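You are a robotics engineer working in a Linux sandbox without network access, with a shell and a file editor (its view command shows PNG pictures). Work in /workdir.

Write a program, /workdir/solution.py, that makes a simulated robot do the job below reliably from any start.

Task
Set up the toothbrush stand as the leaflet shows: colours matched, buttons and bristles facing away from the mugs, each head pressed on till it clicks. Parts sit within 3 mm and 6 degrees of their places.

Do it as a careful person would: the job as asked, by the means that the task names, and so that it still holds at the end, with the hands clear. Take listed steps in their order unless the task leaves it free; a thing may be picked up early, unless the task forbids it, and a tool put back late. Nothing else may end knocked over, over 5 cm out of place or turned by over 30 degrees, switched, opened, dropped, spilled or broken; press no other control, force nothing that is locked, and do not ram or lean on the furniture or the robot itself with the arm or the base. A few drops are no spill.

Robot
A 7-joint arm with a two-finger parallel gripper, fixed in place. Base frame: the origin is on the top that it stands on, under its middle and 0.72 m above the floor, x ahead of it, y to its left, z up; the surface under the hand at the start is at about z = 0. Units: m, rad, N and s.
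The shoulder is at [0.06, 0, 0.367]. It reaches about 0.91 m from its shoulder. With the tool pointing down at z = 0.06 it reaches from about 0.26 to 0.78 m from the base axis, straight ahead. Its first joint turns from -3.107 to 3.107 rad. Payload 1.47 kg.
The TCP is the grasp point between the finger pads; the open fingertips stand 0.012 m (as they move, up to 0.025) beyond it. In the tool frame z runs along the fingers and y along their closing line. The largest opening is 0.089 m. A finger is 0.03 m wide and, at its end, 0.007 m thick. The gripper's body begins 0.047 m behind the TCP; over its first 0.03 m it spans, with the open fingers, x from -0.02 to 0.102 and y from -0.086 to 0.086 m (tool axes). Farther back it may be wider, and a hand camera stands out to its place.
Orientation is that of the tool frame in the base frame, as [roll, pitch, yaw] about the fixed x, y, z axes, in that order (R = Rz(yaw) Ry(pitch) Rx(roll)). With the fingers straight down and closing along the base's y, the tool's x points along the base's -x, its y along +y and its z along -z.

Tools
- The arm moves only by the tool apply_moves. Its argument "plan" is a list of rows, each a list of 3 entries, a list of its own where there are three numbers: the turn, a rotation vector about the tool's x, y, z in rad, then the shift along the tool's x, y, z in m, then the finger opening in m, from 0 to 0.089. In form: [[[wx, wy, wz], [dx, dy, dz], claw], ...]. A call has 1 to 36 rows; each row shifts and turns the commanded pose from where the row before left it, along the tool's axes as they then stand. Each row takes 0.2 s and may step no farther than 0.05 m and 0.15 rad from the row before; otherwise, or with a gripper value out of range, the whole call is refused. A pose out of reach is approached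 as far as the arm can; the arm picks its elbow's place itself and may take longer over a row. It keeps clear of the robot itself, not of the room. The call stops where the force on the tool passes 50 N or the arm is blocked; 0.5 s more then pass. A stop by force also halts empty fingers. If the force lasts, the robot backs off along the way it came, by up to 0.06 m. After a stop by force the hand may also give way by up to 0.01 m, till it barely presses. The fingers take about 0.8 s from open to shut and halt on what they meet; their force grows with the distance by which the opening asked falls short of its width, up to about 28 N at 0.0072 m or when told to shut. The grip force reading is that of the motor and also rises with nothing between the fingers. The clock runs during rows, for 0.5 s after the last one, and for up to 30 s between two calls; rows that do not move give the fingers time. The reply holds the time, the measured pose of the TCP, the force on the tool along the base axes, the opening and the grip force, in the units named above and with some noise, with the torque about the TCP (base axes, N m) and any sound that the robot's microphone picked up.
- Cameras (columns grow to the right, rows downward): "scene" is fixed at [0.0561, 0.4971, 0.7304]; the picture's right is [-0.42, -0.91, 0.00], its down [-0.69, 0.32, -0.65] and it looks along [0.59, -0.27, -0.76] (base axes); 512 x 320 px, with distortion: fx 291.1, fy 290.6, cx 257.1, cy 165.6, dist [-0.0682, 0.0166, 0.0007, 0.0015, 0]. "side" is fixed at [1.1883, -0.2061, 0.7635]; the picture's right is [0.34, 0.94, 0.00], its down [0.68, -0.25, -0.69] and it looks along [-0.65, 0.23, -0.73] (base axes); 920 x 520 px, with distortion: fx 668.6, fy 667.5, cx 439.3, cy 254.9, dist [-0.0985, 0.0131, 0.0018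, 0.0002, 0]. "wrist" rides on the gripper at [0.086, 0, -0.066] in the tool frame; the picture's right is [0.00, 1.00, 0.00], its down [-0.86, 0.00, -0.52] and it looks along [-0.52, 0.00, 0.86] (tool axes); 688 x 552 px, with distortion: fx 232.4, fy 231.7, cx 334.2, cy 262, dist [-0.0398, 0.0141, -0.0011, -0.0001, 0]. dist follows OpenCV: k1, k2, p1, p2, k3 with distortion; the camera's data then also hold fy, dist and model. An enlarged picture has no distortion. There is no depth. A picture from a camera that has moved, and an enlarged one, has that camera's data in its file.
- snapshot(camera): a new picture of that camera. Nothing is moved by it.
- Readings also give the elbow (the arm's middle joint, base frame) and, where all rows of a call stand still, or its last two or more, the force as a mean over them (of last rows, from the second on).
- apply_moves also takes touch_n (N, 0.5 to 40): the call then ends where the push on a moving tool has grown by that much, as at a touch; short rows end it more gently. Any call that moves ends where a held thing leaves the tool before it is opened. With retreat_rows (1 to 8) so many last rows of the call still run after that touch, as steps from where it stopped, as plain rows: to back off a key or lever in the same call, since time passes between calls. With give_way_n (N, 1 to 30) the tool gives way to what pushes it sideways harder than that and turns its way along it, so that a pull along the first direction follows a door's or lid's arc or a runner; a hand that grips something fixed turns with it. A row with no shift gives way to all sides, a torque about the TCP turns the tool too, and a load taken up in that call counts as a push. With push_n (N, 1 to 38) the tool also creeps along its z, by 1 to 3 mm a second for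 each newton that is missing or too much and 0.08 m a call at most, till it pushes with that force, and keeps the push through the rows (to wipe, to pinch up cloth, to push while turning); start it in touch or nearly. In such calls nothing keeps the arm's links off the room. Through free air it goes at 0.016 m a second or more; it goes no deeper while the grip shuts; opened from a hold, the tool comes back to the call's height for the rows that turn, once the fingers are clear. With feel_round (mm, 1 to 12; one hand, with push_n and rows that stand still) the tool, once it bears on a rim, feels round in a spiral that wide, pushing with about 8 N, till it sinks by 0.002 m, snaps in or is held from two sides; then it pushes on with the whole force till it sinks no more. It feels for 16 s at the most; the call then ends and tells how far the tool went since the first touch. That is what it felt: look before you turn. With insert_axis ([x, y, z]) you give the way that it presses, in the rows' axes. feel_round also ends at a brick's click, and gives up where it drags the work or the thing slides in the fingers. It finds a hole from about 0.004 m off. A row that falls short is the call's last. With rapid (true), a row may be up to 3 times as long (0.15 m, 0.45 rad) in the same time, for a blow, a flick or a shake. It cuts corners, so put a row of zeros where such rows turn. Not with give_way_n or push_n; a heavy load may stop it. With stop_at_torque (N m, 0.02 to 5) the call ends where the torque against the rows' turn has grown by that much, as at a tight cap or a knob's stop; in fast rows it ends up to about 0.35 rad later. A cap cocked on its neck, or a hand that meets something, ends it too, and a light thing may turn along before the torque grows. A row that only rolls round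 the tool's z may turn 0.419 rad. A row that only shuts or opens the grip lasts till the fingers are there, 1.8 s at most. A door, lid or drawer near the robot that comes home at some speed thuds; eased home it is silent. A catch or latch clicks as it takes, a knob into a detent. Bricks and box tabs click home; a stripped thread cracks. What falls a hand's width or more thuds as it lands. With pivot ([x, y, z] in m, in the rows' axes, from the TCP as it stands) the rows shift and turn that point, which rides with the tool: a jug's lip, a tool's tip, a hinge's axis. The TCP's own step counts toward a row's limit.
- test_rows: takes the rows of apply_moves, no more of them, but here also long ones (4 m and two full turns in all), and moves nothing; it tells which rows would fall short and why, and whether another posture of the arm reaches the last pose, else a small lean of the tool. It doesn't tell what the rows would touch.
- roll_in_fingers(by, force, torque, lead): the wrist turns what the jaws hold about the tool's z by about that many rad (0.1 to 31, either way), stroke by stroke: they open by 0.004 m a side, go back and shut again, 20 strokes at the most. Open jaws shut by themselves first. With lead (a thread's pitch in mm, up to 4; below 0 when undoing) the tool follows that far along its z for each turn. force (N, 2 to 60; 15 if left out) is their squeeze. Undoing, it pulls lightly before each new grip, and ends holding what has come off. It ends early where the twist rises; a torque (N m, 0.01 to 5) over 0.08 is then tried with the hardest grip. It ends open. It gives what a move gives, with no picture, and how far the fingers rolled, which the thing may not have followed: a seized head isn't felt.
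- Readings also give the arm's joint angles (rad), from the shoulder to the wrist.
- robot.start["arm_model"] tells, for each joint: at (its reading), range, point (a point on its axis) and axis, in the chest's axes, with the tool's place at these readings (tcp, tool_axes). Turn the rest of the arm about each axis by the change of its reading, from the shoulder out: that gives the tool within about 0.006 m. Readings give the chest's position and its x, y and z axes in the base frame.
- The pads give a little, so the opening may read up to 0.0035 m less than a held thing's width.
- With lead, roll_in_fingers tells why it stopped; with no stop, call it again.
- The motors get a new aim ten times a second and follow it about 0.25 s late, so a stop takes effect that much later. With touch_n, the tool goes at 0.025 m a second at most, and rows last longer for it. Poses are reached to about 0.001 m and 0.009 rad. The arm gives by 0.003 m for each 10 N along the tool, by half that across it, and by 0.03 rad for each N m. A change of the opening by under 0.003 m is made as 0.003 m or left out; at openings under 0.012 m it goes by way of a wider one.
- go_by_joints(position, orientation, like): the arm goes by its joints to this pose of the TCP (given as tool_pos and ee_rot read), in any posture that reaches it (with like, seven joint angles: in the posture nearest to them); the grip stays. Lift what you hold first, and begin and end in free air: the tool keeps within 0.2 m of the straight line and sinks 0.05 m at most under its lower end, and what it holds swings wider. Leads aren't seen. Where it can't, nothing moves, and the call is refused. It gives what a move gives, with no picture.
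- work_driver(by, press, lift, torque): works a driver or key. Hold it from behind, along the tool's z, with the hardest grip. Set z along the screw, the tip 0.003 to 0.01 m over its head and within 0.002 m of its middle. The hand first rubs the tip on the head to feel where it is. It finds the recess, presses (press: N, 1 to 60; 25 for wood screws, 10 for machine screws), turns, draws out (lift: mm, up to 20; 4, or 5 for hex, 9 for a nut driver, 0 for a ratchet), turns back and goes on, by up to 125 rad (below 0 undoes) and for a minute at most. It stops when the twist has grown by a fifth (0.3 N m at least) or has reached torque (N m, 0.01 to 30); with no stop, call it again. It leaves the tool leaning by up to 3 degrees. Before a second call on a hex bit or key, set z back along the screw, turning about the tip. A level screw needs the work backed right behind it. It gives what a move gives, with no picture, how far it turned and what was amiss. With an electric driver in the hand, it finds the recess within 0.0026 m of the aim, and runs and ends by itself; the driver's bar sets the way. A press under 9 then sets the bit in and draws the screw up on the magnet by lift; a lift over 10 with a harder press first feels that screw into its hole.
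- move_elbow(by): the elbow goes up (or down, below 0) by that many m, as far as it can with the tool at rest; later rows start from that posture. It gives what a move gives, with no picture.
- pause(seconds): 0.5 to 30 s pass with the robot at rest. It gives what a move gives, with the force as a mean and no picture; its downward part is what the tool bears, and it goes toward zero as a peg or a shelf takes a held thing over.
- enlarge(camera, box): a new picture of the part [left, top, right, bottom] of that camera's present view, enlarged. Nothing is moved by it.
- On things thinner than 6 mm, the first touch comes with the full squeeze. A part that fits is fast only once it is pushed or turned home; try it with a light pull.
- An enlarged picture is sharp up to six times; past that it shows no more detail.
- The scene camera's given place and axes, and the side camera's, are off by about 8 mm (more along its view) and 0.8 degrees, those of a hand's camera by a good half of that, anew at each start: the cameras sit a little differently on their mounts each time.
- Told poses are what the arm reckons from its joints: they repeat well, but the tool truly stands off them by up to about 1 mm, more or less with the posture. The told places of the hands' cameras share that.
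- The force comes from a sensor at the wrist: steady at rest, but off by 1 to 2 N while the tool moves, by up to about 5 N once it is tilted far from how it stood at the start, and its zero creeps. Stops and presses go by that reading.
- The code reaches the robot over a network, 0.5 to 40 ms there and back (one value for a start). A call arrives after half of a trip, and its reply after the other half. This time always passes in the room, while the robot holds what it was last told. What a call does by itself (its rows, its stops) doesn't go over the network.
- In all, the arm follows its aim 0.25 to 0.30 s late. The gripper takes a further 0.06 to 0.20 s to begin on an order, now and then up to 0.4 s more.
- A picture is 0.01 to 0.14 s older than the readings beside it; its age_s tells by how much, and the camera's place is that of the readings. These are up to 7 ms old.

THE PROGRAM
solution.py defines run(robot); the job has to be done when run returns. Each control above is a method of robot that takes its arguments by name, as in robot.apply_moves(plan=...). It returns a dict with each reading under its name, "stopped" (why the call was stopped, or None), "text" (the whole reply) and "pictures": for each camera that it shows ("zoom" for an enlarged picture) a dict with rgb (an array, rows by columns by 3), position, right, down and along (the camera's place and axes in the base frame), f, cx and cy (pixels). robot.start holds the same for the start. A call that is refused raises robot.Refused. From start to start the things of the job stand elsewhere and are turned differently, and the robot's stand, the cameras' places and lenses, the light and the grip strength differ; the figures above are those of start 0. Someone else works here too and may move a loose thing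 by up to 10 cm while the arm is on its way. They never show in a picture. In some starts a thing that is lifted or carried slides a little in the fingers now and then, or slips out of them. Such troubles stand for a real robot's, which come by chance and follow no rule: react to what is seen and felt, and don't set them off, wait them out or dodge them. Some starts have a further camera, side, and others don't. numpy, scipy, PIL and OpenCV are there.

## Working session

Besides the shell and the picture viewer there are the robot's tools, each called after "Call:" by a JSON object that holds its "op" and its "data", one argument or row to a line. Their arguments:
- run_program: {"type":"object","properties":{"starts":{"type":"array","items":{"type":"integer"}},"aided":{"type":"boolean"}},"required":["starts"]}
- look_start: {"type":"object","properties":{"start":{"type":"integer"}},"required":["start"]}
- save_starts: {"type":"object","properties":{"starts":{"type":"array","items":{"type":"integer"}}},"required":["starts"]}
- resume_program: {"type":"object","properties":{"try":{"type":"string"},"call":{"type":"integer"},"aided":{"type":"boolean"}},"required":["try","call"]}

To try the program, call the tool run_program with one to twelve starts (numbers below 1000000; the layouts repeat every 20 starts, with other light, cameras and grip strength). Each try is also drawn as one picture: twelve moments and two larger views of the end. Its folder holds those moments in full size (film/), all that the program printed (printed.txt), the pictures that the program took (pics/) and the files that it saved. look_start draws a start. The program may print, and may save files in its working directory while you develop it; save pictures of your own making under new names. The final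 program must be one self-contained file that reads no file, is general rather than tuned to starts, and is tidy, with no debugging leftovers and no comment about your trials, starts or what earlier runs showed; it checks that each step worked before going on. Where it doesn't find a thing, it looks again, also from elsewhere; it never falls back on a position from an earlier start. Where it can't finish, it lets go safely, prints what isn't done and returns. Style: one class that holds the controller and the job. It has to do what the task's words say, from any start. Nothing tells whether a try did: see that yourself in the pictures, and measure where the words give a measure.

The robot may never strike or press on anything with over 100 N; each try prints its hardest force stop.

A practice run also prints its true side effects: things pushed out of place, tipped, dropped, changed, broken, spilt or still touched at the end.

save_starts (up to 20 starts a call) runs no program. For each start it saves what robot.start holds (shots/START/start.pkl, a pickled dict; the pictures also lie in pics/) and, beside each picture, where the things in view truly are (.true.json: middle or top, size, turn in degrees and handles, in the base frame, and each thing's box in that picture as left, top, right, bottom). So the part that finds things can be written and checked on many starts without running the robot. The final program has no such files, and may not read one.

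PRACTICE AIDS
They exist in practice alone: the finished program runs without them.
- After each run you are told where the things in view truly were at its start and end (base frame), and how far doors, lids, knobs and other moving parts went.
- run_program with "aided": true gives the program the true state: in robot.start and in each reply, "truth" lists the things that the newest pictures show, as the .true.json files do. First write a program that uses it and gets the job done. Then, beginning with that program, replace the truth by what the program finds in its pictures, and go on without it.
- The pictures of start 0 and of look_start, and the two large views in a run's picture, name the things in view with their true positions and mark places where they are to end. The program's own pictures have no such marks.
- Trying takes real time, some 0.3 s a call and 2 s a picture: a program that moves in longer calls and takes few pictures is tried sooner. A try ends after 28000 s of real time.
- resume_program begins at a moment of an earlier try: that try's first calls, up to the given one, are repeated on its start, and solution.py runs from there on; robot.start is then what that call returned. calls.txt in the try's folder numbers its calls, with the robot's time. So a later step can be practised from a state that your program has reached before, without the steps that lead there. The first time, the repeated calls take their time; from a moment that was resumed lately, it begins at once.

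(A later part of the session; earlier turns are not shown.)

```bash
cd /workdir && cat src/g_job.py
```

```text
    # Taking a part

    def check_round(self):
        """Look whether the parts in view are still in their places."""
        view = self.look()
        for thing in self.others(self.stand, self.held):
            others = self.others(thing)
            if is_gone(view, thing, others) and quality([self.close_up(thing)], thing, others) < 0.6:
                self.forget(thing)
                raise Setback(f"the {thing.name} is not where it was")

    def sight(self, thing, closely):
        """Fit a part that is to be taken to an enlarged picture; False if it was far from where it was thought."""
        before, others, sigma = thing.pose, self.others(thing), self.freedom(thing)
        view = self.close_up(thing)
        if closely or sigma is FALLEN:
            score = fit([view], thing, 0.3 * sigma * [1, 1, 1, 1, 1, thing.kind in ("tube", "handle")], others)
        else:
            score = fit_freely([view], thing, sigma, others)
        spin = yaw_of(inverse(before) @ thing.pose)
        thing.pose = thing.pose @ upright(0, 0, 0, wrap(spin, PERIOD[thing.kind]) - spin)
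        dbg('sight', thing.name, round(score, 2), show(thing.pose), dbg_diff(thing.pose, before)); dbg_draw(view, [thing], others, 'sight')  #DBG
        if score < 0.8:
            thing.pose = before
        if score < (0.25 if closely else 0.6):
            thing.failed += [self.tool] * (sigma is FALLEN)
            self.forget(thing, mistaken=True)
            raise Setback(f"the {thing.name} is not where it was")
        return is_near(before, thing.pose, 5 * MM, 6 * DEG)

    @staticmethod
    def above(thing, tool):
        """The tool pose raised till the fingertips are well over the part."""
        tips = carry(tool, [(x, 0, 0.026) for x in (-0.015, 0.015)])[:, 2].min()
        return raised(tool, max(0.045, skin(thing)[:, 2].max() + 0.02 - tips))

    def approach(self, plan):
        """Go above the part and look; False if it stands otherwise than the plan took it to."""
        thing = plan.thing
        self.grip, hover = opened(plan.width), self.above(thing, thing.pose @ plan.grasp)
        self.travel(hover)
        if not self.just_looked:
            self.check_round()
        self.just_looked = False
        self.move(hover, step=0.02)
        return self.sight(thing, closely=False)

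    def grasp(self, plan):
        """Lower the open fingers round the part and close them."""
        thing = plan.thing
        self.grip, tool = opened(plan.width), thing.pose @ plan.grasp
        self.move(self.above(thing, tool))
        if self.move(tool, step=4 * MM, touch_n=5) and self.tool[2, 3] > tool[2, 3] + 2.5 * MM:
            thing.failed.append(tool)
            raise Setback(f"the hand met something on its way down to the {thing.name}")
        least = self.tool[2, 3] + MM if self.reply["stopped"] else 0
        self.sight(thing, closely=True)
        tool = thing.pose @ plan.grasp
        tool = raised(tool, max(0, least - tool[2, 3]))
        if least or not is_near(self.tool, tool, MM, 2 * DEG):
            self.move(tool, step=2 * MM)
        self.set_grip(0)
        if not self.holds() or abs(self.opening - plan.width) > max(5 * MM, plan.width / 4):
            thing.failed.append(tool)
            self.set_grip(opened(plan.width))
            raise Setback(f"the fingers did not close on the {thing.name} as they should")
        self.held, self.in_hand = thing, inverse(self.tool) @ thing.pose
        if thing.kind == "tube":
            thing.shape = squashed(thing.shape, self.in_hand[1, :3], 0.87)

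    def pick(self, plan):
        thing = plan.thing
        self.grasp(plan)
        lift = 0.035 if thing.kind == "head" else 0.022 + ENTRY[thing.kind] * bool(thing.seat)
        thing.seat, thing.clicked = None, False
        self.move(raised(self.tool, lift), step=6 * MM)
        self.see_load()

    def roll(self, plan):
        """Press the shut fingertips lightly on a lying part and stroke over it; it has to be looked for after that."""
        thing, tool = plan.thing, plan.thing.pose @ plan.grasp
        self.set_grip(0)
        self.move(self.above(thing, tool))
        self.move(raised(tool, 6 * MM), step=4 * MM, touch_n=5)
        if self.move(raised(tool, -5 * MM), step=MM, touch_n=3):
            self.move(shifted(self.tool, plan.stroke), step=1.2 * MM, push_n=5)
        self.move(self.above(thing, self.tool), step=4 * MM)
        self.forget(thing)

    def see_load(self):
        """Measure how the held part sits in the fingers; it may have slid or swung."""
        thing, known = self.held, self.tool @ self.in_hand
        thing.pose = known
        view, others = self.close_up(thing), self.others(thing)
        about = self.tool @ frame(None, (0, 0, fingertip(self.opening) - 8 * MM))
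        sigma = np.array(IN_HAND[thing.kind]) * [MM, MM, MM, DEG, DEG, DEG]
        first = fit([view], thing, sigma, others, about, reach=(4 if thing.kind == "tube" else 2) * MM)
        best, best_pose = first, thing.pose if first > 0.7 else known
        for slide, swing in product((0, 4, 8, *range(14, 60, 7)), (0, -6, 6, -13, 13)):
            if best > 1.2 or slide * MM > HEIGHT[thing.kind] * 0.6:
                break
            thing.pose = raised(twisted(known, np.array([0, 0, 0, 0, swing * DEG, 0]), about), -slide * MM)
            score = fit([view], thing, sigma, others, about)
            if score > max(best, first + 0.2, 0.9):
                best, best_pose = score, thing.pose
        thing.pose = best_pose
        dbg('load', thing.name, round(first, 2), round(best, 2), show(thing.pose), 'change', dbg_diff(inverse(self.tool) @ thing.pose, self.in_hand)); dbg_draw(view, [thing], others, 'load')  #DBG
        if best < 0.5:
            raise Setback(f"the {thing.name} is not seen as it should be in the fingers")
        self.in_hand = inverse(self.tool) @ thing.pose

    # Setting it down

    def see_seat(self, thing, seat):
        """Fit what takes the part to an enlarged picture."""
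        self.stand.pose, thing.pose = self.surveyed, self.tool @ self.in_hand
        if thing.kind in ("ring", "head"):
            target, pose = self.part("handle", seat), self.seat_pose("handle", seat)
            target.pose = pose @ upright(0, 0, 0, yaw_of(target.pose) - yaw_of(pose))
            view = self.look(skin(target)[skin_of("handle", seat)[:, 2] > 0.05])
        else:
            target = self.stand
            view = self.look(skin(target)[np.linalg.norm(skin(target) - thing.pose[:3, 3], axis=1) < 0.13])
        before = target.pose
        score = fit([view], target, STEADY, self.others(target), reach=2.5 * MM)
        dbg('seat', target.name, round(score, 2), show(target.pose), 'change', dbg_diff(target.pose, before)); dbg_draw(view, [target], self.others(target), 'seat')  #DBG
        if score < 0.9:
            target.pose = before
            if target is not self.stand:
                self.judge(target, view)
                if not self.is_in_seat(target):
                    target.done = False
                    raise Setback(f"the {target.name} leans in its socket")
            elif score < 0.3:
                self.doubtful = True
                raise Setback("the stand is not where it was")

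    def goal_of(self, plan):
        """Where the part is to stand, by the latest fit of its seat."""
        if not plan.seat:
            return plan.goal
        pose = self.seat_pose(plan.thing.kind, plan.seat)
        return pose @ upright(0, 0, 0, yaw_of(plan.goal) - yaw_of(pose))

    def follow_load(self, plan):
        """See the load, and make sure that the hand still has room at the goal."""
        self.see_load()
        thing, grasp = plan.thing, inverse(self.in_hand)
        if plan.seat and not self.placing(thing, grasp, plan.width, [(plan.seat, self.goal_of(plan))]):
            raise Setback(f"the {thing.name} has slid too far in the fingers")

    def put(self, plan):
        """Bring the held part to its goal, feel that it is down, and let go."""
        thing, entry = plan.thing, ENTRY[plan.thing.kind] * bool(plan.seat)
        touch = 6 if plan.seat and thing.kind in ("ring", "head") else 4

        def tool(height):
            return raised(self.goal_of(plan), height) @ inverse(self.in_hand)

        def gap():
            return (self.tool @ self.in_hand)[2, 3] - self.goal_of(plan)[2, 3]

        self.travel(tool(entry + 0.022))
        self.follow_load(plan)
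        for nudge in np.array([(0, 0), (0, 0), (1, 0), (-1, 0), (0, 1), (0, -1), (2, 0), (-2, 0)]) * MM:
            self.move(raised(self.tool, max(0, entry + 6 * MM - gap())), raised(tool(0), max(gap(), entry + 6 * MM)),
                      tool(entry + 6 * MM), step=8 * MM)
            if plan.seat:
                self.see_seat(thing, plan.seat)
            self.follow_load(plan)
            aside = self.tool[:3, :2] @ nudge * [1, 1, 0]
            self.move(shifted(tool(entry + 3 * MM), aside), step=2 * MM)
            met = self.move(shifted(tool(entry - 1.5 * MM), aside), step=MM, touch_n=4)
            dbg('entry', dbg_diff(self.tool, tool(entry)))  #DBG
            if not met:
                self.move(shifted(tool(-3 * MM), aside), step=MM, touch_n=touch)
            dbg('down', dbg_diff(self.tool, tool(0)))  #DBG
            if plan.seat and thing.kind == "head" and gap() < entry - 2 * MM:
                self.push(thing, shifted(tool(0), aside), 20, until=7 * MM)
            if gap() > 1.5 * MM:
                self.see_load()
            if not plan.seat or thing.clicked or gap() < INSIDE[thing.kind]:
                break
        else:
            thing.failed.append(self.tool)
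            raise Setback(f"the {thing.name} does not go in")
        self.let_go()
        thing.seat = plan.seat
        self.settle(thing)
        self.move(self.above(thing, self.tool), step=0.01)

    def let_go(self):
        """Open the fingers wider than all of the part that they will pass on their way up."""
        thing, self.held = self.held, None
        thing.pose, thing.shape = self.tool @ self.in_hand, shape_of(thing.kind, thing.colour)
        passed = skin(thing)[:, 2] > lowest(hand_shape(round(self.opening, 3))[:2], self.tool)
        width = 2 * abs(skin(thing, self.in_hand)[passed, 1]).max(initial=self.opening / 2)
        self.set_grip(width + (16 if thing.kind == "head" else 9) * MM)

    def stroke(self, tool, by):
        """A short vertical move that also brings the hand, which gives under load, back to the line of `tool`."""
        self.move(raised(tool, self.tool[2, 3] - tool[2, 3] + by), step=2 * MM, touch_n=20)
        dbg('stroke', self.force - self.unloaded, dbg_diff(self.tool, tool))  #DBG
        return self.force[2] - self.unloaded[2]

    def push(self, head, tool, most, until, ease=True):
        """Push a head down till it clicks, the force reaches `most` or the hand is within `until` of `tool`."""
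        force = self.force[2] - self.unloaded[2]
        while force < most and self.tool[2, 3] > tool[2, 3] + until:
            force = self.stroke(tool, -2.5 * MM)
            if "snap" in self.reply["text"] or "click" in self.reply["text"]:
                head.clicked = True
                break
        if ease:
            self.ease(tool)

    def ease(self, tool):
        for _ in range(10):
            force = self.force[2] - self.unloaded[2]
            if force < 4:
                break
            self.stroke(tool, min(4 * MM, 0.5 * MM * force))
        self.stroke(tool, 0)

    # Finishing it

    def judge(self, thing, view):
        """Fit a part that is in its seat to an enlarged picture."""
        others, seat, found = self.others(thing), self.seat_pose(thing.kind, thing.seat), []
        home, *rest = poses_in_seat(thing.kind, seat @ upright(0, 0, 0, yaw_of(thing.pose) - yaw_of(seat)))
        likely = [home, raised(home, thing.pose[2, 3] - home[2, 3]), thing.pose]
        sigma = SEATED * [1, 1, 1, 1, 1, thing.kind not in ROUND]
        for starts in (likely, rest):
            for thing.pose in starts:
                found.append((fit([view], thing, sigma, others, reach=3 * MM) - 0.04 * min(len(found), 3), thing.pose))
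            score, thing.pose = max(found, key=lambda entry: entry[0])
            if score > 1:
                break
        else:
            best, turned = thing.pose, fit_freely([view], thing, SEATED, others) - 0.15
            score, thing.pose = (turned, thing.pose) if turned > max(score, 0.95) else (score, best)
        dbg('placed', thing.name, [round(f[0], 2) for f in found], round(score, 2), show(thing.pose), dbg_diff(thing.pose, seat)); dbg_draw(view, [thing], others, 'placed')  #DBG
        if score < 0.7:
            self.forget(thing, mistaken=True)
            raise Setback(f"the {thing.name} did not stay in its place")

    def is_in_seat(self, thing):
        if not thing.seat:
            return False
        miss = inverse(self.seat_pose(thing.kind, thing.seat)) @ thing.pose
        if thing.kind == "head":
            return miss[2, 3] < INSIDE["head"]
        middle = UP * HEIGHT[thing.kind] / 2
        return np.linalg.norm(carry(miss, middle) - middle) < 2.8 * MM and tilt_of(miss) < 4 * DEG

    def misturn(self, thing):
        return 0 if thing.kind in ROUND else wrap(yaw_of(thing.pose) - yaw_of(self.stand.pose), PERIOD[thing.kind])

    def twist(self, plan, target):
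        """Turn a part in its seat, or a handle by its head; a head turns alone where it presses its handle down."""
        thing = plan.thing
        self.grasp(plan)
        tool, axis = self.tool, frame(None, thing.pose[:3, 3])
        angle = wrap(self.wrist_turn(tool) + self.misturn(target)) - self.wrist_turn(tool)
        if target is not thing:
            angle = np.clip(self.misturn(target), -25 * DEG, 25 * DEG)
            target.pose = target.pose @ upright(0, 0, 0, -angle)
            self.move(raised(tool, 1.5 * MM))
        elif thing.kind == "head":
            # A head that has clicked is stiff to turn, and the pads give.
            angle += 3.5 * DEG * np.sign(angle) * thing.clicked
            self.push(thing, tool, 10, until=-6 * MM, ease=False)
        rise = self.tool[2, 3] - tool[2, 3]
        self.move(*(twisted(tool, np.r_[0, 0, rise, -UP * angle * share], axis) for share in np.linspace(0.2, 1, 5)))
        self.ease(twisted(tool, np.r_[0, 0, 0, -UP * angle], axis))
        self.let_go()
        self.move(self.above(thing, self.tool), step=0.01)

    def press(self, head):
        """Press a head home with the shut fingertips on its top."""
        seat = self.seat_pose("head", head.seat)
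        top = carry(seat, UP * HEIGHT["head"])
        headings = np.arange(0, 360, 30) * DEG
        tools = [frame(pointing(yaw_of(seat) + heading, 0), top + UP * (fingertip(0) + MM)) for heading in headings]
        costs = self.reach_costs(tools, 0.04)[0] + np.cos(headings) ** 2 + [
            0.1 * abs(self.wrist_turn(tool) - self.wrist_turn(self.tool)) for tool in tools]
        tool, gap = tools[np.argmin(costs)], head.pose[2, 3] - seat[2, 3]
        self.grip = 0
        self.travel(raised(tool, gap + 0.015))
        self.move(raised(tool, gap + 5 * MM), step=5 * MM)
        if not self.move(raised(tool, -3 * MM), step=MM, touch_n=3):
            self.forget(head)
            raise Setback("the head is not on its handle")
        self.push(head, tool, 43, until=-4 * MM)
        head.pose = raised(head.pose, self.tool[2, 3] - tool[2, 3] - gap)
        head.clicked |= self.tool[2, 3] - tool[2, 3] < 2 * MM
        self.move(raised(self.tool, 0.01), step=4 * MM)
        self.grip = 0.04
        self.move(raised(self.tool, 0.015))

    def finish(self, plan):
        """From above a part in its seat: look, then turn or press it till it is right."""
        thing = plan.thing
        for allowed in np.array([2.2, 2.5, 3, 3.5, 4]) * DEG:
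            self.judge(thing, self.close_up(thing))
            if not self.is_in_seat(thing):
                return
            below = self.beneath(thing, thing.seat) if thing.clicked else []
            askew = [part for part in below if abs(self.misturn(part)) > ASKEW]
            if abs(self.misturn(thing)) > (ASKEW - 0.5 * DEG if thing.clicked else allowed):
                askew.insert(0, thing)
            if askew and np.linalg.norm(turn_between(self.tool, thing.pose @ plan.grasp)) > 20 * DEG:
                return
            if askew:
                self.twist(plan, askew[0])
            elif thing.kind == "head" and not thing.clicked:
                self.press(thing)
            else:
                thing.done = True
                dbg('RESULT', thing.name, thing.seat)  #DBG
                return

    # The job

    def carry_out(self, plan):
        thing = plan.thing
        dbg('PLAN', thing.name, plan.seat, round(plan.cost, 1), dbg_grasp(plan.grasp), show(plan.goal))  #DBG
        thing.tries += 1
        if not self.approach(plan):
            return
        if not plan.width:
            self.roll(plan)
            return
        if not self.is_in_seat(thing):
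            self.pick(plan)
            self.put(plan)
        if thing.seat:
            self.finish(plan)
        else:
            self.sight(thing, closely=False)

    def free_hand(self, at_once):
        """Stand what the hand holds on a free spot, or `at_once` on what is under it, and go straight up."""
        thing = self.held
        if thing and not self.holds():
            self.let_go()
            self.forget(thing)
            self.robot.pause(seconds=3)
        elif thing and thing.seat:
            self.let_go()
        elif thing:
            thing.pose = self.tool @ self.in_hand
            goals = self.goals_aside(thing, tilt_of(thing.pose) * is_lying(thing))
            if plan := not at_once and self.placing(thing, inverse(self.in_hand), self.opening, goals):
                self.move(raised(self.tool, ENTRY[thing.kind] + 0.04), step=4 * MM)
                self.travel(raised(plan.goal @ plan.grasp, 0.06))
            self.move(raised(self.tool, -0.25), step=2 * MM, touch_n=4)
            self.let_go()
            self.forget(thing)
        self.raise_elbow()
        self.move(raised(self.tool, np.clip(0.3 - self.tool[2, 3], 0, 0.1)), step=0.01)

    def work(self):
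        """Make move after move till a last look over everything shows nothing left to do."""
        setbacks, checked = 0, False
        while setbacks < 6:
            try:
                if setbacks:
                    self.free_hand(at_once=setbacks > 1)
                if self.doubtful or self.lost():
                    self.look_over()
                    self.doubtful, self.just_looked = False, True
                setbacks = 0
                if plan := self.next_plan():
                    checked = False
                    self.carry_out(plan)
                elif checked:
                    return
                else:
                    checked = self.doubtful = True
            except Setback as setback:
                print(setback)
                dbg('SETBACK', setback)  #DBG
                setbacks += 1
        raise RuntimeError("too many setbacks in a row")

    def run(self):
        """Do the job; however it ends, leave the hand empty and well clear, and tell what is not done."""
        try:
            self.survey()
            self.work()
        except (RuntimeError, ValueError, cv2.error, Setback, self.robot.Refused) as error:
            print(f"Stopping: {error}")
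        with suppress(Setback, self.robot.Refused):
            self.free_hand(at_once=True)
            self.move(raised(self.tool, 0.08))
        left = [thing.name for thing in self.things if not thing.done] if self.things else ["all of it"]
        print(f"Not done: {', '.join(left)}" if left else "The stand is set up.")
```

```bash
cd /workdir && cat src/b_vision.py && cat src/c_search.py && cat ed.py chk.py
```

```text
# Matching shapes to pictures

def white_of(rgb):
    """The colour cast of a picture, from its bright and nearly grey pixels."""
    pixels = rgb[::3, ::3].reshape(-1, 3).astype(float) + 1
    pixels = pixels[pixels.max(1) < 252]
    pixels = pixels[pixels.mean(1) >= np.median(pixels.mean(1))]
    shares = pixels / pixels.mean(1, keepdims=True)
    tinge = np.ptp(shares / np.median(shares, axis=0), axis=1)
    return np.median(shares[tinge <= max(0.2, tinge.min())], axis=0)


def make_view(picture, white):
    """A picture without distortion or colour cast, with its camera's told pose."""
    focal = np.array([picture["f"], picture.get("fy", picture["f"])], float)
    centre = np.array([picture["cx"], picture["cy"]], float)
    rgb = picture["rgb"]
    if picture.get("dist") is not None:
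        matrix = np.array([[focal[0], 0, centre[0]], [0, focal[1], centre[1]], [0, 0, 1]])
        rgb = cv2.undistort(rgb, matrix, np.array(picture["dist"], float))
    image = cv2.GaussianBlur(np.minimum(rgb / (255 * white), 1 / white.max()).astype(np.float32), (0, 0), 0.8)
    hue, saturation, value = cv2.split(cv2.cvtColor(image, cv2.COLOR_RGB2HSV))
    masks, tints = {}, {}
    for paint, (low, high, least, faint) in HUES.items():
        in_hue = ((hue - low) % 360 < high - low) & (value > 0.1)
        masks[paint], tints[paint] = in_hue & (saturation > least), in_hue & (saturation > faint)
    masks["white"] = masks["steel"] = (saturation < 0.16) & (value > 0.27)
    tints["white"] = tints["steel"] = saturation * value < 0.16 * np.maximum(value, 0.3)
    masks["dark"], tints["dark"] = value < 0.3, tints["white"] & (value < 0.45)
    axes = Rotation.from_matrix(np.array([picture[k] for k in ("right", "down", "along")]).T).as_matrix()
    told = frame(axes, picture["position"])
    return SimpleNamespace(told=told, pose=told, focal=focal, centre=centre, masks=masks, tints=tints, hand=[],
                           size=np.array(rgb.shape[1::-1]), lab=cv2.cvtColor(image, cv2.COLOR_RGB2Lab))


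def depth_in(view, points):
    return (points - view.pose[:3, 3]) @ view.pose[:3, 2]


def project(view, points):
    local = (points - view.pose[:3, 3]) @ view.pose[:3, :3]
    return local[..., :2] / np.maximum(local[..., 2:], MM) * view.focal + view.centre


def rays_of(view, pixels):
    return np.c_[(pixels - view.centre) / view.focal, np.ones(len(pixels))] @ view.pose[:3, :3].T


def in_frame(view, pixels, margin=0):
    return ((pixels >= margin) & (pixels <= view.size - 1 - margin)).all(-1)


def painted(view, paint, pixels, faintly=False):
    index = np.clip(np.rint(pixels), 0, view.size - 1).astype(int)
    return (view.tints if faintly else view.masks)[paint][index[..., 1], index[..., 0]]


def first_hits(view, pixels, things):
    """For each pixel the thing, the solid and the paint that its ray meets first (-1, -1, "" for none)."""
    rays = rays_of(view, pixels)
    rays /= np.linalg.norm(rays, axis=1, keepdims=True)
    nearest = np.full(len(rays), np.inf)
    which, piece, paint = np.full(len(rays), -1), np.full(len(rays), -1), np.full(len(rays), "", "U8")
    for i, thing in enumerate(things):
        eye, local = carry(inverse(thing.pose), view.pose[:3, 3]), rays @ thing.pose[:3, :3]
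        for j, body in enumerate(thing.shape):
            to = body.middle - eye
            near = np.flatnonzero(to @ to - (local @ to) ** 2 < body.radius ** 2)
            if not len(near):
                continue
            slope = local[near] @ body.planes[:, :3].T
            slope[slope == 0] = 1e-12
            reach = -(body.planes[:, :3] @ eye + body.planes[:, 3]) / slope
            enter = np.where(slope < 0, reach, -np.inf).max(1)
            hit = (enter > 0) & (enter < np.where(slope > 0, reach, np.inf).min(1)) & (enter < nearest[near])
            near = near[hit]
            nearest[near], which[near], piece[near], paint[near] = enter[hit], i, j, body.paint
    return which, piece, paint


def outline(view, thing, others=(), count=60):
    """Points on the thing's visible outlines and colour borders, with outward normals in the picture."""
    points, normals, owner = [np.empty((0, 3))], [np.empty((0, 2))], []
    for j, body in enumerate(thing.shape):
        corners = carry(thing.pose, body.points)
        if not body.traced or depth_in(view, corners).min() < 10 * MM:
            continue
        pixels = project(view, corners)
        a = cv2.convexHull(pixels.astype(np.float32), returnPoints=False)[:, 0]
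        b = np.roll(a, -1)
        sides = pixels[b] - pixels[a]
        lengths = np.linalg.norm(sides, axis=1) + 1e-9
        ends = np.cumsum(lengths)
        gap = max(2.0, ends[-1] / count)
        along = np.arange(gap / 2, ends[-1], gap)
        k = np.searchsorted(ends, along)
        back = ((ends[k] - along) / lengths[k])[:, None]
        points.append(corners[a[k]] * back + corners[b[k]] * (1 - back))
        normals.append(sides[k, ::-1] * [1, -1] / lengths[k, None])
        owner += [j] * len(k)
    points, normals, owner = np.vstack(points), np.vstack(normals), np.array(owner, int)
    pixels = project(view, points)
    which, piece, paint = first_hits(view, np.vstack([pixels - 1.5 * normals, pixels + 1.5 * normals]),
                                     [thing, *view.hand, *others])
    inner, outer = slice(len(pixels)), slice(len(pixels), None)
    keep = (in_frame(view, pixels, 4) & (which[inner] == 0) & (piece[inner] == owner) & (paint[outer] != "hand")
            & ((paint[inner] != paint[outer]) | ((which[outer] > 0) & (paint[inner] == "white"))))
    return SimpleNamespace(points=points[keep], pixels=pixels[keep], normals=normals[keep],
                           paint=paint[inner][keep], piece=owner[keep])


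def tally(views, thing, others=(), slack=1.2 * MM):
    """For each solid: how many outline points show its paint inside and not outside, and how many were tried."""
    hits, counts = np.zeros(len(thing.shape)), np.zeros(len(thing.shape))
    for view in views:
        line = outline(view, thing, others, count=40)
        step = np.maximum(1.5, slack * view.focal[0] / depth_in(view, line.points))[:, None] * line.normals
        for paint in set(line.paint) - {"steel"}:
            own = line.paint == paint
            good = (painted(view, paint, (line.pixels - step)[own], faintly=paint != "white")
                    & ~painted(view, paint, (line.pixels + step)[own]))
            np.add.at(hits, line.piece[own], good)
            np.add.at(counts, line.piece[own], 1)
    return hits, counts


def likeness(views, thing, others=()):
    """From 0 to 1: how well the thing's outlines match the pictures."""
    hits, counts = tally(views, thing, others)
    weights = np.array([1.0 if body.paint in HUES else 0.4 for body in thing.shape]) * np.minimum(counts, 12)
    return float(weights @ (hits / np.maximum(counts, 1)) / max(weights.sum(), 12))


def is_gone(view, thing, others):
    """Whether the picture shows most of the thing's place, and other colours there than the thing's."""
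    points = skin(thing)
    if depth_in(view, points).min() < 30 * MM:
        return False
    pixels = project(view, points[::len(points) // 150 + 1])
    which, _, paints = first_hits(view, pixels, [thing, *view.hand, *others])
    seen = (which == 0) & in_frame(view, pixels, 12)
    for margin in ((-18, 18), (18, 18)):
        seen &= first_hits(view, pixels + margin, view.hand)[0] < 0
    if seen.sum() < 0.6 * max((which >= 0).sum(), 20):
        return False
    shares = [painted(view, paint, pixels[seen & (paints == paint)], faintly=paint != "white").mean()
              for paint in set(paints[seen]) - {"red", "dark"} if (paints[seen] == paint).sum() > 15]
    return min(shares, default=1) < 0.25


def find_edges(view, line, reach):
    """How far along each normal the picture's edge lies (pixels), and how much to trust it."""
    steps = np.arange(-np.ceil(reach) - 3, np.ceil(reach) + 3.1, 0.5)
    track = line.pixels[:, None] + line.normals[:, None] * steps[:, None]
    lab = cv2.remap(view.lab, track.astype(np.float32), None, cv2.INTER_LINEAR, borderMode=cv2.BORDER_REPLICATE)
    grey = np.isin(line.paint, ("white", "steel"))
    lab[np.isin(line.paint, list(HUES)), :, 0] *= 0.3
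    slope = np.linalg.norm(lab[:, 2:] - lab[:, :-2], axis=2)
    inside, beyond = np.zeros((2, *track.shape[:2]), bool)
    for paint in set(line.paint):
        own = line.paint == paint
        inside[own] = painted(view, paint, track[own], faintly=True)
        beyond[own] = painted(view, paint, track[own], faintly=paint in ("white", "steel"))
    before, here, after = slope[:, 4:-6], slope[:, 5:-5], slope[:, 6:-4]
    fitting = inside[:, :-12] * np.where(beyond[:, 12:], np.where(grey, 0.5, 0.0)[:, None], 1.0)
    trust = (here >= before) * (here >= after) * fitting * np.minimum(here / 5, 1) ** 2
    steps = steps[6:-6]
    best = (np.arange(len(trust)), np.argmax(trust * here ** 0.25 / (1 + (steps / reach) ** 2), axis=1))
    bend = np.minimum(before[best] - 2 * here[best] + after[best], -1e-6)
    return steps[best[1]] + 0.25 * (before[best] - after[best]) / bend, trust[best]


def support(views, thing, others=()):
    """From 0 to 1: how much of the thing's outline lies right on edges of the pictures."""
    marks = [np.zeros(10)]
    for view in views:
        line = outline(view, thing, others)
        if len(line.pixels):
            slack = max(1.0, 0.3 * MM * view.focal[0] / depth_in(view, line.points).mean())
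            miss, trust = find_edges(view, line, 2 * slack)
            marks.append(np.minimum(2 * trust, 1) * np.exp(-0.5 * (miss / slack) ** 2))
    return float(np.concatenate(marks).mean())


def quality(views, thing, others=()):
    """From 0 to 2; about 1 and more where the thing is truly there."""
    return likeness(views, thing, others) + support(views, thing, others)


def pixel_rates(view, line, about):
    """How each outline point moves along its normal for a twist of the thing in the frame `about`."""
    local = carry(inverse(view.pose), line.points)
    scaled = line.normals * view.focal / local[:, 2:]
    rate = np.c_[scaled, -(scaled * local[:, :2]).sum(1) / local[:, 2]] @ view.pose[:3, :3].T @ about[:3, :3]
    return np.c_[rate, np.cross(carry(inverse(about), line.points), rate)]


def solve_edges(rates, misses, trust, spread, drift, sigma):
    """The robust least-squares step, with the drift so far held back by the spreads `sigma`."""
    step = np.zeros(len(sigma))
    for widen in (4, 2, 1, 1):
        weights = 0.5 * trust / (1 + ((misses - rates @ step) / (widen * spread)) ** 2) ** 2
        normal = rates.T @ (rates * weights[:, None]) + np.diag(sigma ** -2.0)
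        step = np.linalg.solve(normal, rates.T @ (weights * misses) - drift / sigma ** 2)
    return step


def fit(views, thing, sigma, others=(), about=None, reach=4 * MM):
    """Move the thing's outlines onto the pictures' edges; `sigma` is its freedom in the frame `about`."""
    first, sigma = thing.pose, np.maximum(sigma, 1e-6)
    about = first if about is None else about
    drift = np.zeros(6)
    for share in (1, 0.7, 0.45, 0.3, 0.15, 0.1):
        parts = []
        for view in views:
            line = outline(view, thing, others)
            if len(line.pixels):
                span = max(2.5, share * reach * view.focal[0] / depth_in(view, line.points).mean())
                parts.append((pixel_rates(view, line, about @ frame(None, drift[:3])),
                              *find_edges(view, line, span), np.full(len(line.pixels), max(1.0, span / 3))))
        if not parts:
            break
        drift += solve_edges(*map(np.concatenate, zip(*parts)), drift, sigma)
        thing.pose = twisted(first, drift, about)
    return quality(views, thing, others)


# Finding things

# Where a part must (+1) and must not (-1) show a paint ("own": its colour): millimetres along its
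# axis, toward the camera and to both sides.
PROBES = {
    "mug": [("own", 1, 36, 0, 0), ("own", 1, 8, 26, 0), ("own", 1, 36, 0, 20), ("own", 1, 66, -15, 0),
            ("own", -1, 36, 0, 34), ("own", -1, 78, -28, 0), ("own", -1, -5, 32, 0)],
    "ring": [("own", 1, 7, 9, 0), ("own", 1, 9, 0, 7.5), ("own", 1, 9, -7.5, 0),
             ("own", -1, 7, 0, 15), ("own", -1, 13, -13, 0), ("own", -1, -3, 13, 0)],
    "handle": [("own", 1, 42, 13.5, 0), ("own", 1, 42, 10, 8), ("white", 1, 12, 13.5, 0), ("white", 1, 105, 12, 0),
               ("own", -1, 42, 0, 19), ("own", -1, 12, 13.5, 0)],
    "tube": [("teal", 1, 10, 15, 0), ("teal", 1, 10, 11, 9), ("teal", 1, 48, 14, 0), ("white", 1, 105, 0, 0),
             ("teal", -1, 10, 0, 21), ("teal", -1, -6, 18, 0)],
    "head": [("thin", 1, 10, 2, 0), ("white", 1, 2, 4, 0), ("white", 1, 26, 0, 0), ("white", 1, 70, 0, 0),
             ("white", -1, 8, 0, 12), ("white", -1, 36, 0, 12), ("white", -1, -3, 11, 0)]}
# The ways that a fallen part's axis may point.
ANY_AXIS = [UP] + [turn(UP * yaw * DEG) @ turn([tilt * DEG, 0, 0]) @ UP
                   for tilt in (20, 55, 75, 90, 105, 125) for yaw in range(0, 360, 30 if tilt == 20 else 12)]


def unexplained(view, things, paints):
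    """The picture with masks that leave out what these things account for of these paints."""
    masks = {paint: mask.astype(np.uint8) for paint, mask in view.masks.items()}
    for thing in things:
        for body in thing.shape:
            corners = carry(thing.pose, body.points)
            if body.paint in paints and depth_in(view, corners).min() > 10 * MM:
                hull = cv2.convexHull(project(view, corners).astype(np.int32))
                cv2.fillConvexPoly(masks[body.paint], hull, 0)
                cv2.polylines(masks[body.paint], [hull], True, 0, 2)
    masks["thin"] = cv2.morphologyEx(masks["white"], cv2.MORPH_TOPHAT, np.ones((23, 23), np.uint8))
    return SimpleNamespace(**{**vars(view), "masks": {paint: mask > 0 for paint, mask in masks.items()}})


def probes_of(thing):
    return [(thing.colour if paint == "own" else paint, sign, z * MM, front * MM, way * side * MM)
            for paint, sign, z, front, side in PROBES[thing.kind] for way in ((1, -1) if side else (1,))]


def votes_for(views, paint, points):
    """For each point that has this paint in two pictures or more, about the share of those that show it so."""
    votes, seen = np.zeros((2, len(points)))
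    for view in views:
        pixels = project(view, points)
        inside = in_frame(view, pixels)
        votes += painted(view, paint, pixels) & inside
        seen += inside
    return votes / (seen + 1) * (votes > 1)


def probe_scores(views, thing, feet, axis):
    """How well the part would match the pictures with its foot at each of `feet` and this axis."""
    probes = probes_of(thing)
    signs = np.array([probe[1] for probe in probes])
    weights = np.where(signs > 0, 1 / (signs > 0).sum(), -1 / (signs < 0).sum())
    total, count = np.zeros(len(feet)), np.zeros(len(feet))
    for view in views:
        front = view.pose[:3, 3] - feet
        end = np.sign(front @ axis)[:, None]
        front -= np.outer(front @ axis, axis)
        front /= np.linalg.norm(front, axis=1, keepdims=True) + 1e-9
        side = np.cross(axis, front)
        pixels = [project(view, feet + z * axis + f * front * (1 if 0 < z < HEIGHT[thing.kind] else end) + s * side)
                  for _, _, z, f, s in probes]
        score = np.maximum(weights @ [painted(view, probe[0], at) for probe, at in zip(probes, pixels)], 0)
        seen = in_frame(view, np.array(pixels)).all(0)
        total += seen * score ** 2
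        count += seen * np.where(score > 0, 1, 0.3)
    return total / (count + 1)


def peaks(scores, points, apart, count):
    found, scores = [], scores.copy()
    while len(found) < count and len(scores) and scores.max() > 0.1:
        found.append(int(scores.argmax()))
        scores[np.linalg.norm(points - points[found[-1]], axis=1) < apart] = 0
    return found


def guesses_for(views, thing, marks, axes, count):
    """The likeliest poses of a part with one of these axes and its first probe at one of the marks."""
    paint, _, height, _, _ = probes_of(thing)[0]
    votes = votes_for(views, paint, marks)
    marks, votes = marks[votes > 0.35], votes[votes > 0.35]
    marks = marks[np.argsort(-votes - np.random.default_rng(0).uniform(0, 0.35, len(votes)))[:500000 // len(axes)]]
    ends = np.vstack([np.c_[marks - height * axis, marks + (HEIGHT[thing.kind] - height) * axis] for axis in axes])
    scores = np.concatenate([probe_scores(views, thing, marks - height * axis, axis) for axis in axes])
    scores[ends[:, [2, 5]].min(1) < -5 * MM] = 0
    return [frame(Rotation.align_vectors([axes[k // len(marks)]], [UP])[0].as_matrix(), ends[k, :3])
            for k in peaks(scores, ends, 0.016 + HEIGHT[thing.kind] / 8, count)]


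def best_spin(views, thing, others):
    """Turn a part that has a front about its axis to where it matches best."""
    if thing.kind in ROUND:
        return
    first, scores = thing.pose, []
    spins = np.arange(0, PERIOD[thing.kind] - DEG, 10 * DEG)
    for spin in spins:
        thing.pose = first @ upright(0, 0, 0, spin)
        scores.append(tally(views, thing, others, slack=0.8 * MM)[0].sum())
    scores = np.array(scores)
    thing.pose = first @ upright(0, 0, 0, spins[np.argmax(2 * scores + np.roll(scores, 1) + np.roll(scores, -1))])


def fit_freely(views, thing, sigma, others):
    """Fit a part whose turn about its axis is unknown."""
    fit(views, thing, sigma * [1, 1, 1, 1, 1, 0], others)
    best_spin(views, thing, others)
    return fit(views, thing, sigma * [1, 1, 1, 1, 1, thing.kind not in ROUND], others)


def find_stand(view, height):
    """The best match for the stand in one picture: its score, pose and order of colours."""
    spots = []
    for colour in COLOURS:
        _, _, stats, middles = cv2.connectedComponentsWithStats(view.masks[colour].astype(np.uint8))
        rays = rays_of(view, middles[1:])
        depth = (height + 7 * MM - view.pose[2, 3]) / np.minimum(rays[:, 2], -1e-3)
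        area = stats[1:, cv2.CC_STAT_AREA] * (depth / view.focal[0]) ** 2
        pads = (area > 4e-4) & (area < 6e-3) & (depth < 2)
        spots += list((view.pose[:3, 3] + rays * depth[:, None])[pads])
    marks = [[(x, PAD_Y, 7 * MM), (x - 14 * MM, PAD_Y, 7 * MM), (x + 14 * MM, PAD_Y, 7 * MM),
              (x - 16 * MM, 0, 18 * MM), (x + 16 * MM, 0, 18 * MM)] for x in ROW]
    blanks = [(x + 35 * MM, y, 0) for x in ROW for y in (PAD_Y / 2, 90 * MM)]
    best = (0.0, None, None)
    for a, b in permutations(spots, 2):
        gap = np.linalg.norm(b - a) / (ROW[1] - ROW[0])
        places = round(gap)
        if not 1 <= places <= 3 or abs(gap - places) > 0.2:
            continue
        for first in range(4 - places):
            pose = upright(*(a + b)[:2] / 2, height, np.arctan2(*(b - a)[1::-1]))
            pose = pose @ frame(None, (-(ROW[first] + ROW[first + places]) / 2, -PAD_Y, 0))
            pixels = project(view, carry(pose, marks))
            shown = {c: (painted(view, c, pixels) & in_frame(view, pixels)).mean(1) for c in COLOURS}
            order = max(permutations(COLOURS), key=lambda o: sum(shown[c][i] for i, c in enumerate(o)))
            score = (0.8 * np.mean([shown[c][i] for i, c in enumerate(order)])
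                     + 0.2 * painted(view, "white", project(view, carry(pose, blanks))).mean())
            if score > best[0]:
                best = (score, pose, order)
    return best


def triangulate(first, second):
    """Points in space from the features that two pictures share."""
    finder = cv2.SIFT_create(contrastThreshold=0.02)
    (keys_a, marks_a), (keys_b, marks_b) = (finder.detectAndCompute((view.lab[..., 0] * 2.55).astype(np.uint8), None)
                                            for view in (first, second))
    if min(len(keys_a), len(keys_b)) < 2:
        return np.empty((0, 3))
    pairs = np.array([(keys_a[a.queryIdx].pt, keys_b[a.trainIdx].pt)
                      for a, b in cv2.BFMatcher().knnMatch(marks_a, marks_b, k=2)
                      if a.distance < 0.7 * b.distance]).reshape(-1, 2, 2)
    along_a, along_b = rays_of(first, pairs[:, 0]), rays_of(second, pairs[:, 1])
    across = np.cross(along_a, along_b)
    depth = (np.cross(second.pose[:3, 3] - first.pose[:3, 3], along_b) * across).sum(1) / ((across ** 2).sum(1) + 1e-12)
    points = first.pose[:3, 3] + along_a * depth[:, None]
    return points[(depth > 0.05) & (depth < 1) & (np.linalg.norm(project(second, points) - pairs[:, 1], axis=1) < 1.2)]


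def sheet_through(points):
    """Points over the whole of the flat, upright sheet that most of these lie on: the leaflet."""
    if len(points) < 8:
        return np.empty((0, 3))
    trios = points[np.random.default_rng(0).integers(len(points), size=(300, 3))]
    normals = np.cross(trios[:, 1] - trios[:, 0], trios[:, 2] - trios[:, 0])
    gaps = np.einsum("ijk,ik->ij", points - trios[:, :1], normals)
    points = points[max(abs(gaps) < 6 * MM * np.linalg.norm(normals, axis=1, keepdims=True), key=np.sum)]
    if len(points) < 8 or np.ptp(points[:, 2]) < 0.04:
        return np.empty((0, 3))
    middle = points.mean(0)
    normal = np.linalg.svd(points - middle, full_matrices=False)[2][2]
    if abs(normal[2]) > 0.7:
        return np.empty((0, 3))
    across = np.cross(normal, UP) / np.linalg.norm(normal[:2])
    rise = np.cross(across, normal) / np.linalg.norm(normal[:2])
    sides = (points - middle) @ across
    return np.array([middle + side * across + (z - middle[2]) * rise
                     for side in np.arange(sides.min() - 0.04, sides.max() + 0.05, 0.012)
                     for z in np.arange(0, points[:, 2].max() + 0.13, 0.012)])


def edit(p,*pairs):
    s=open(p).read()
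    for a,b in pairs:
        assert s.count(a)==1,(p,a,s.count(a))
        s=s.replace(a,b)
    open(p,'w').write(s)
import ast,re,collections
s=open('solution.py').read(); t=ast.parse(s)
print('lines',s.count('\n'),'long',[i+1 for i,l in enumerate(s.split('\n')) if len(l)>120],'dbg' in s.lower(), 'open(' in s.replace('opened(',''), 'trailing',[i+1 for i,l in enumerate(s.split('\n')) if l!=l.rstrip()])
loads=collections.Counter()
for n in ast.walk(t):
    if isinstance(n,ast.Name) and isinstance(n.ctx,ast.Load): loads[n.id]+=1
    if isinstance(n,ast.Attribute) and isinstance(n.ctx,ast.Load): loads[n.attr]+=1
for n in ast.walk(t):
    if isinstance(n,(ast.FunctionDef,ast.ClassDef)) and not loads[n.name] and n.name!='__init__': print('unused def',n.name)
    if isinstance(n,(ast.Import,ast.ImportFrom)):
        for a in n.names:
            if not loads[a.asname or a.name]: print('unused import',a.name)
    if isinstance(n,ast.Attribute) and isinstance(n.ctx,ast.Store) and not loads[n.attr]: print('unused attr',n.attr)
    if isinstance(n,ast.Call) and getattr(n.func,'id','')=='SimpleNamespace':
        for k in n.keywords:
            if k.arg and not loads[k.arg]: print('unused field',k.arg)
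    if isinstance(n,ast.FunctionDef):
        L={x.id for x in ast.walk(n) if isinstance(x,ast.Name) and isinstance(x.ctx,ast.Load)}
        for x in ast.walk(n):
            if isinstance(x,ast.Name) and isinstance(x.ctx,ast.Store) and x.id not in L and x.id!='_': print('unused local',n.name,x.id)
        for a in n.args.args:
            if a.arg not in L: print('unused arg',n.name,a.arg)
for n in t.body:
    if isinstance(n,ast.Assign):
        for x in ast.walk(n):
            if isinstance(x,ast.Name) and isinstance(x.ctx,ast.Store) and not loads[x.id]: print('unused const',x.id)
```

```bash
cd /workdir && sed -n 1,80p src/d_arm.py; cat t44.py; cat t48.py; ls runs | tail -30
```

```text
# Grasps and seats

# For each kind, in millimetres: width at the grip, height of the grip's middle and its distance from the fingertips.
GRIPS = {"mug": (52, 56, 12), "tube": (19, 74, 12), "handle": (27, 97, 10), "ring": (19.6, 6, 4), "head": (14.4, 16, 6)}
# For a part that lies: widths and heights at which it can be gripped.
LYING_GRIPS = {"mug": ((53, 42), (51, 56)), "tube": ((31, 16), (32, 34), (35, 55)), "ring": ((19.6, 5),),
               "handle": ((27, 30), (27, 60), (27, 85), (25, 105)), "head": ((14.4, 15), (13, 22))}
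# How far a lying part rolls while it passes under the ends of the shut fingers.
ROLL = 20 * MM
# Which way the camera, in the stand's frame, best sees a part go into its seat.
VANTAGE = {"tube": np.pi, "handle": np.pi / 2, "ring": np.pi / 2, "head": np.pi / 2}
# How far above its seat a part's foot first meets what takes it.
ENTRY = {"mug": 8 * MM, "tube": 14 * MM, "handle": 22 * MM, "ring": SHAFT - SHOULDER, "head": SHAFT - NECK}
# How far above its seat a part is past all that can catch it; a head has a ledge in its bore that takes a push.
INSIDE = {"mug": 4 * MM, "tube": 7 * MM, "handle": 11 * MM, "ring": 22 * MM, "head": 9 * MM}
# How far a pose may be off, in shifts and turns: for a part on the mat, in its seat or fallen, and for the stand.
STANDING = np.array([5 * MM, 5 * MM, 0, 0, 0, 20 * DEG])
SEATED = np.array([0.7 * MM, 0.7 * MM, MM, 1.5 * DEG, 1.5 * DEG, 8 * DEG])
FALLEN = np.array([4 * MM, 4 * MM, 4 * MM, 8 * DEG, 8 * DEG, 20 * DEG])
STEADY = np.array([MM, MM, 0.6 * MM, 0.1 * DEG, 0.1 * DEG, 0.3 * DEG])
# The same for a held part, in millimetres and degrees along and about the tool's axes.
IN_HAND = {"mug": (1, 0.7, 3, 1.5, 3, 0), "tube": (1, 1, 2, 3, 3, 1), "handle": (1, 0.7, 3, 1.5, 3, 3),
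           "ring": (1, 0.7, 2, 1, 2, 0), "head": (0.7, 0.7, 3, 1.5, 0.5, 0.5)}
# Places round the stand, in its frame, where a part that has rolled away is looked for.
OUTSKIRTS = ((-0.36, 0, 0), (0, -0.18, 0), (0.38, 0, 0), (0, 0.14, 0), (-0.3, 0.2, 0))
# Points on the slab that the arm is bolted to.
SLAB = np.mgrid[-0.07:0.131:0.01, -0.22:0.221:0.01, 0.105:0.11].reshape(3, -1).T
STILL = [[0.0] * 3, [0.0] * 3]
CELL, CELLS = 5 * MM, 520


class Setback(Exception):
    """A step did not work out; a new look may mend it."""


def cells_of(points):
    return tuple(np.moveaxis(np.clip(points[..., :2] / CELL + CELLS / 2, 0, CELLS - 1).astype(int), -1, 0))


def poses_in_seat(kind, home):
    """The poses that a part may have in its seat: a tall one may lean, and a loose head stands higher."""
    if kind == "head":
        return [home, raised(home, 6 * MM), *leaning(raised(home, 13 * MM), 8 * DEG)]
    return [home] if kind in ROUND else [home, *leaning(home, 4 * DEG)]


def opened(width):
    """The opening with which the fingers go down round a part."""
    return min(width + 16 * MM, OPEN)


def pads_only(thing, grasp, width):
    """Whether nothing of the hand but its pads would touch the part; `grasp` is the tool's pose in its frame."""
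    return distance_to(hand_shape(round(width, 3))[2:] + CAMERA_BODY, skin(thing, inverse(grasp))) > MM


@lru_cache(maxsize=None)
def upright_grasps(kind, colour):
    """The grasps on a part that stands, each with a cost for how awkward it is and the width that it holds."""
    width, height, depth = np.array(GRIPS[kind]) * MM
    headings = {"tube": (0, 180), "handle": range(30, 151, 10)}.get(kind, range(0, 360, 15))
    found = []
    stances = [(lean, np.clip(-20 * MM * lean, -6 * MM, 6 * MM) * (kind == "ring"), 4 * lean ** 2)
               for lean in np.arange(-0.9, 0.71, 0.1)]
    stances += [(0, aside * MM, 4) for aside in (-9, -6, -3, 3, 6, 9) if kind == "ring"]
    for heading, (lean, aside, cost) in product(np.array(headings) * DEG, stances):
        level = max(height, 2 * MM + depth * np.cos(lean) + (13 * MM - abs(aside)) * abs(np.sin(lean)))
        grasp = frame(pointing(heading, lean), UP * level) @ frame(None, (aside, 0, depth - fingertip(width)))
        if pads_only(new_thing(kind, colour), grasp, width):
            found.append((cost + 0.3 * np.cos(heading) ** 2 * (kind in ("handle", "head")), grasp, width))
    return found


def lying_grasps(thing):
    """The same for a part that lies: the fingertips stay just above what it lies on."""
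    floor, along, found = lowest(thing.shape, thing.pose), np.arctan2(*thing.pose[1::-1, 2]), []
    length = HEIGHT[thing.kind]
    stances = [(width, height, 0, 12 * MM, 0, 0) for width, height in np.array(LYING_GRIPS[thing.kind]) * MM]
    if thing.kind == "mug":
        # A shallow grip keeps off the stand's plate, and one that is rolled round the axis reaches farther.
from rp import *
def pics(run):
    fs=sorted(glob.glob(f'runs/{run}/pics/*.png'),key=lambda x:int(os.path.basename(x).split('_')[0]))
    return {int(os.path.basename(f).split('_')[0]):f for f in fs if '/000_' not in f}
def replay(run,start):
    st=pickle.load(open(f'shots/{start}/start.pkl','rb'))
    st['pictures']={k:loadpic(f'runs/{run}/pics/000_{k}.png') for k in st['pictures']}
    j=ToothbrushStand(SimpleNamespace(start=st)); P=pics(run); order=list(P); j.at=0
    def view(n,opening=OPEN):
        v=make_view(loadpic(P[n]),j.white); j.tool=v.told@inverse(j.mount); v.pose=v.told@j.correction; v.n=n
        v.hand=[SimpleNamespace(pose=j.tool,shape=hand_shape(round(opening,3)))]; return v
    def look(at=None):
        n=order[j.at]; j.at+=1; assert ('zoom' in P[n])==(at is not None),(n,at is None); return view(n)
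    j.look=look; j.view=view; j.order=order
    j.unfold=j.travel=j.follow=lambda g:None; j.route=lambda g:True
    return j
if __name__=='__main__':
    QUIET[0]=False
    j=replay('033_start803',803); print(j.white); j.survey()
    t=j.part('handle','green'); w=j.view(168,0.043); z=j.view(169,0.043); o=j.others(t)
    print('gone',is_gone(w,t,o),'q',quality([z],t,o), show(t.pose))
    tile([overlay(w,[t],o),overlay(z,[t],o),(z.masks['white'][::-1,::-1,None]*np.ones(3)*255).astype(np.uint8),(w.masks['white'][::-1,::-1,None]*np.ones(3)*255).astype(np.uint8)],4,'v/o.png',480)
    print(white_run('034_start803'))
from rp import *
L=pickle.load(open('layouts.pkl','rb'))
LEV=(1,0.85,0.72,0.6)
def mk(run,n,level):
    j,v=state(run,n); v2=make_view(loadpic(states(run)[n]['file']),j.white*level); v2.pose=v.pose; v2.hand=v.hand; v2.n=n
    j.look=lambda at=None: v2; j.close_up=lambda t: v2
    return j,v2
for run in sys.argv[1:]:
    pins=np.array([p[:2,3] for k,c,p in L[int(run.split('start')[1])%20][1] if k=='head'])
    S=[]; prev=-9
    for n,l in loglines(run,'sight head'):
        pos=np.array(re.search(r'\(([^)]*)\)',l)[1].split(','),float)*MM
        closely=n-prev<5; prev=n
        if abs(pos[2]-0.008)>1e-4 or np.linalg.norm(pins-pos[:2],axis=1).min()>0.01: continue
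        row=[]
        for level in LEV:
            j,v=mk(run,n,level); t=min((t for t in j.things if t.kind=='head' and t.pose is not None),key=lambda t:np.linalg.norm(t.pose[:3,3]-pos))
            try: j.sight(t,closely)
            except Setback: row+=[0,9]; continue
            row+=[quality([v],t,j.others(t)),np.linalg.norm(pins-t.pose[:2,3],axis=1).min()*1e3]
        S.append([closely]+row)
    S=np.array(S); Lo=[]
    for n,l in list(loglines(run,'load head'))[::2]:
        row=[]
        for level in LEV:
            j,v=mk(run,n,level); t=j.held
            try: j.see_load()
            except Setback: pass
            row.append(quality([v],t,j.others(t)))
        Lo.append(row)
    print(run,'hover',S[S[:,0]==0,1:].mean(0).round(2),'\n   close',S[S[:,0]==1,1:].mean(0).round(2),'worst',S[S[:,0]==1,2::2].max(0).round(1),'\n   load',np.mean(Lo,0).round(2),np.min(Lo,0).round(2),flush=True)
028_start616
028_start617
028_start618
028_start619
030_start616
032_start701
032_start703
032_start705
032_start706
032_start708
032_start709
032_start711
032_start712
032_start713
032_start714
032_start716
032_start718
033_start800
033_start802
033_start803
033_start804
033_start807
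033_start812
033_start815
033_start816
033_start817
033_start818
033_start819
034_start803
034_start817
```

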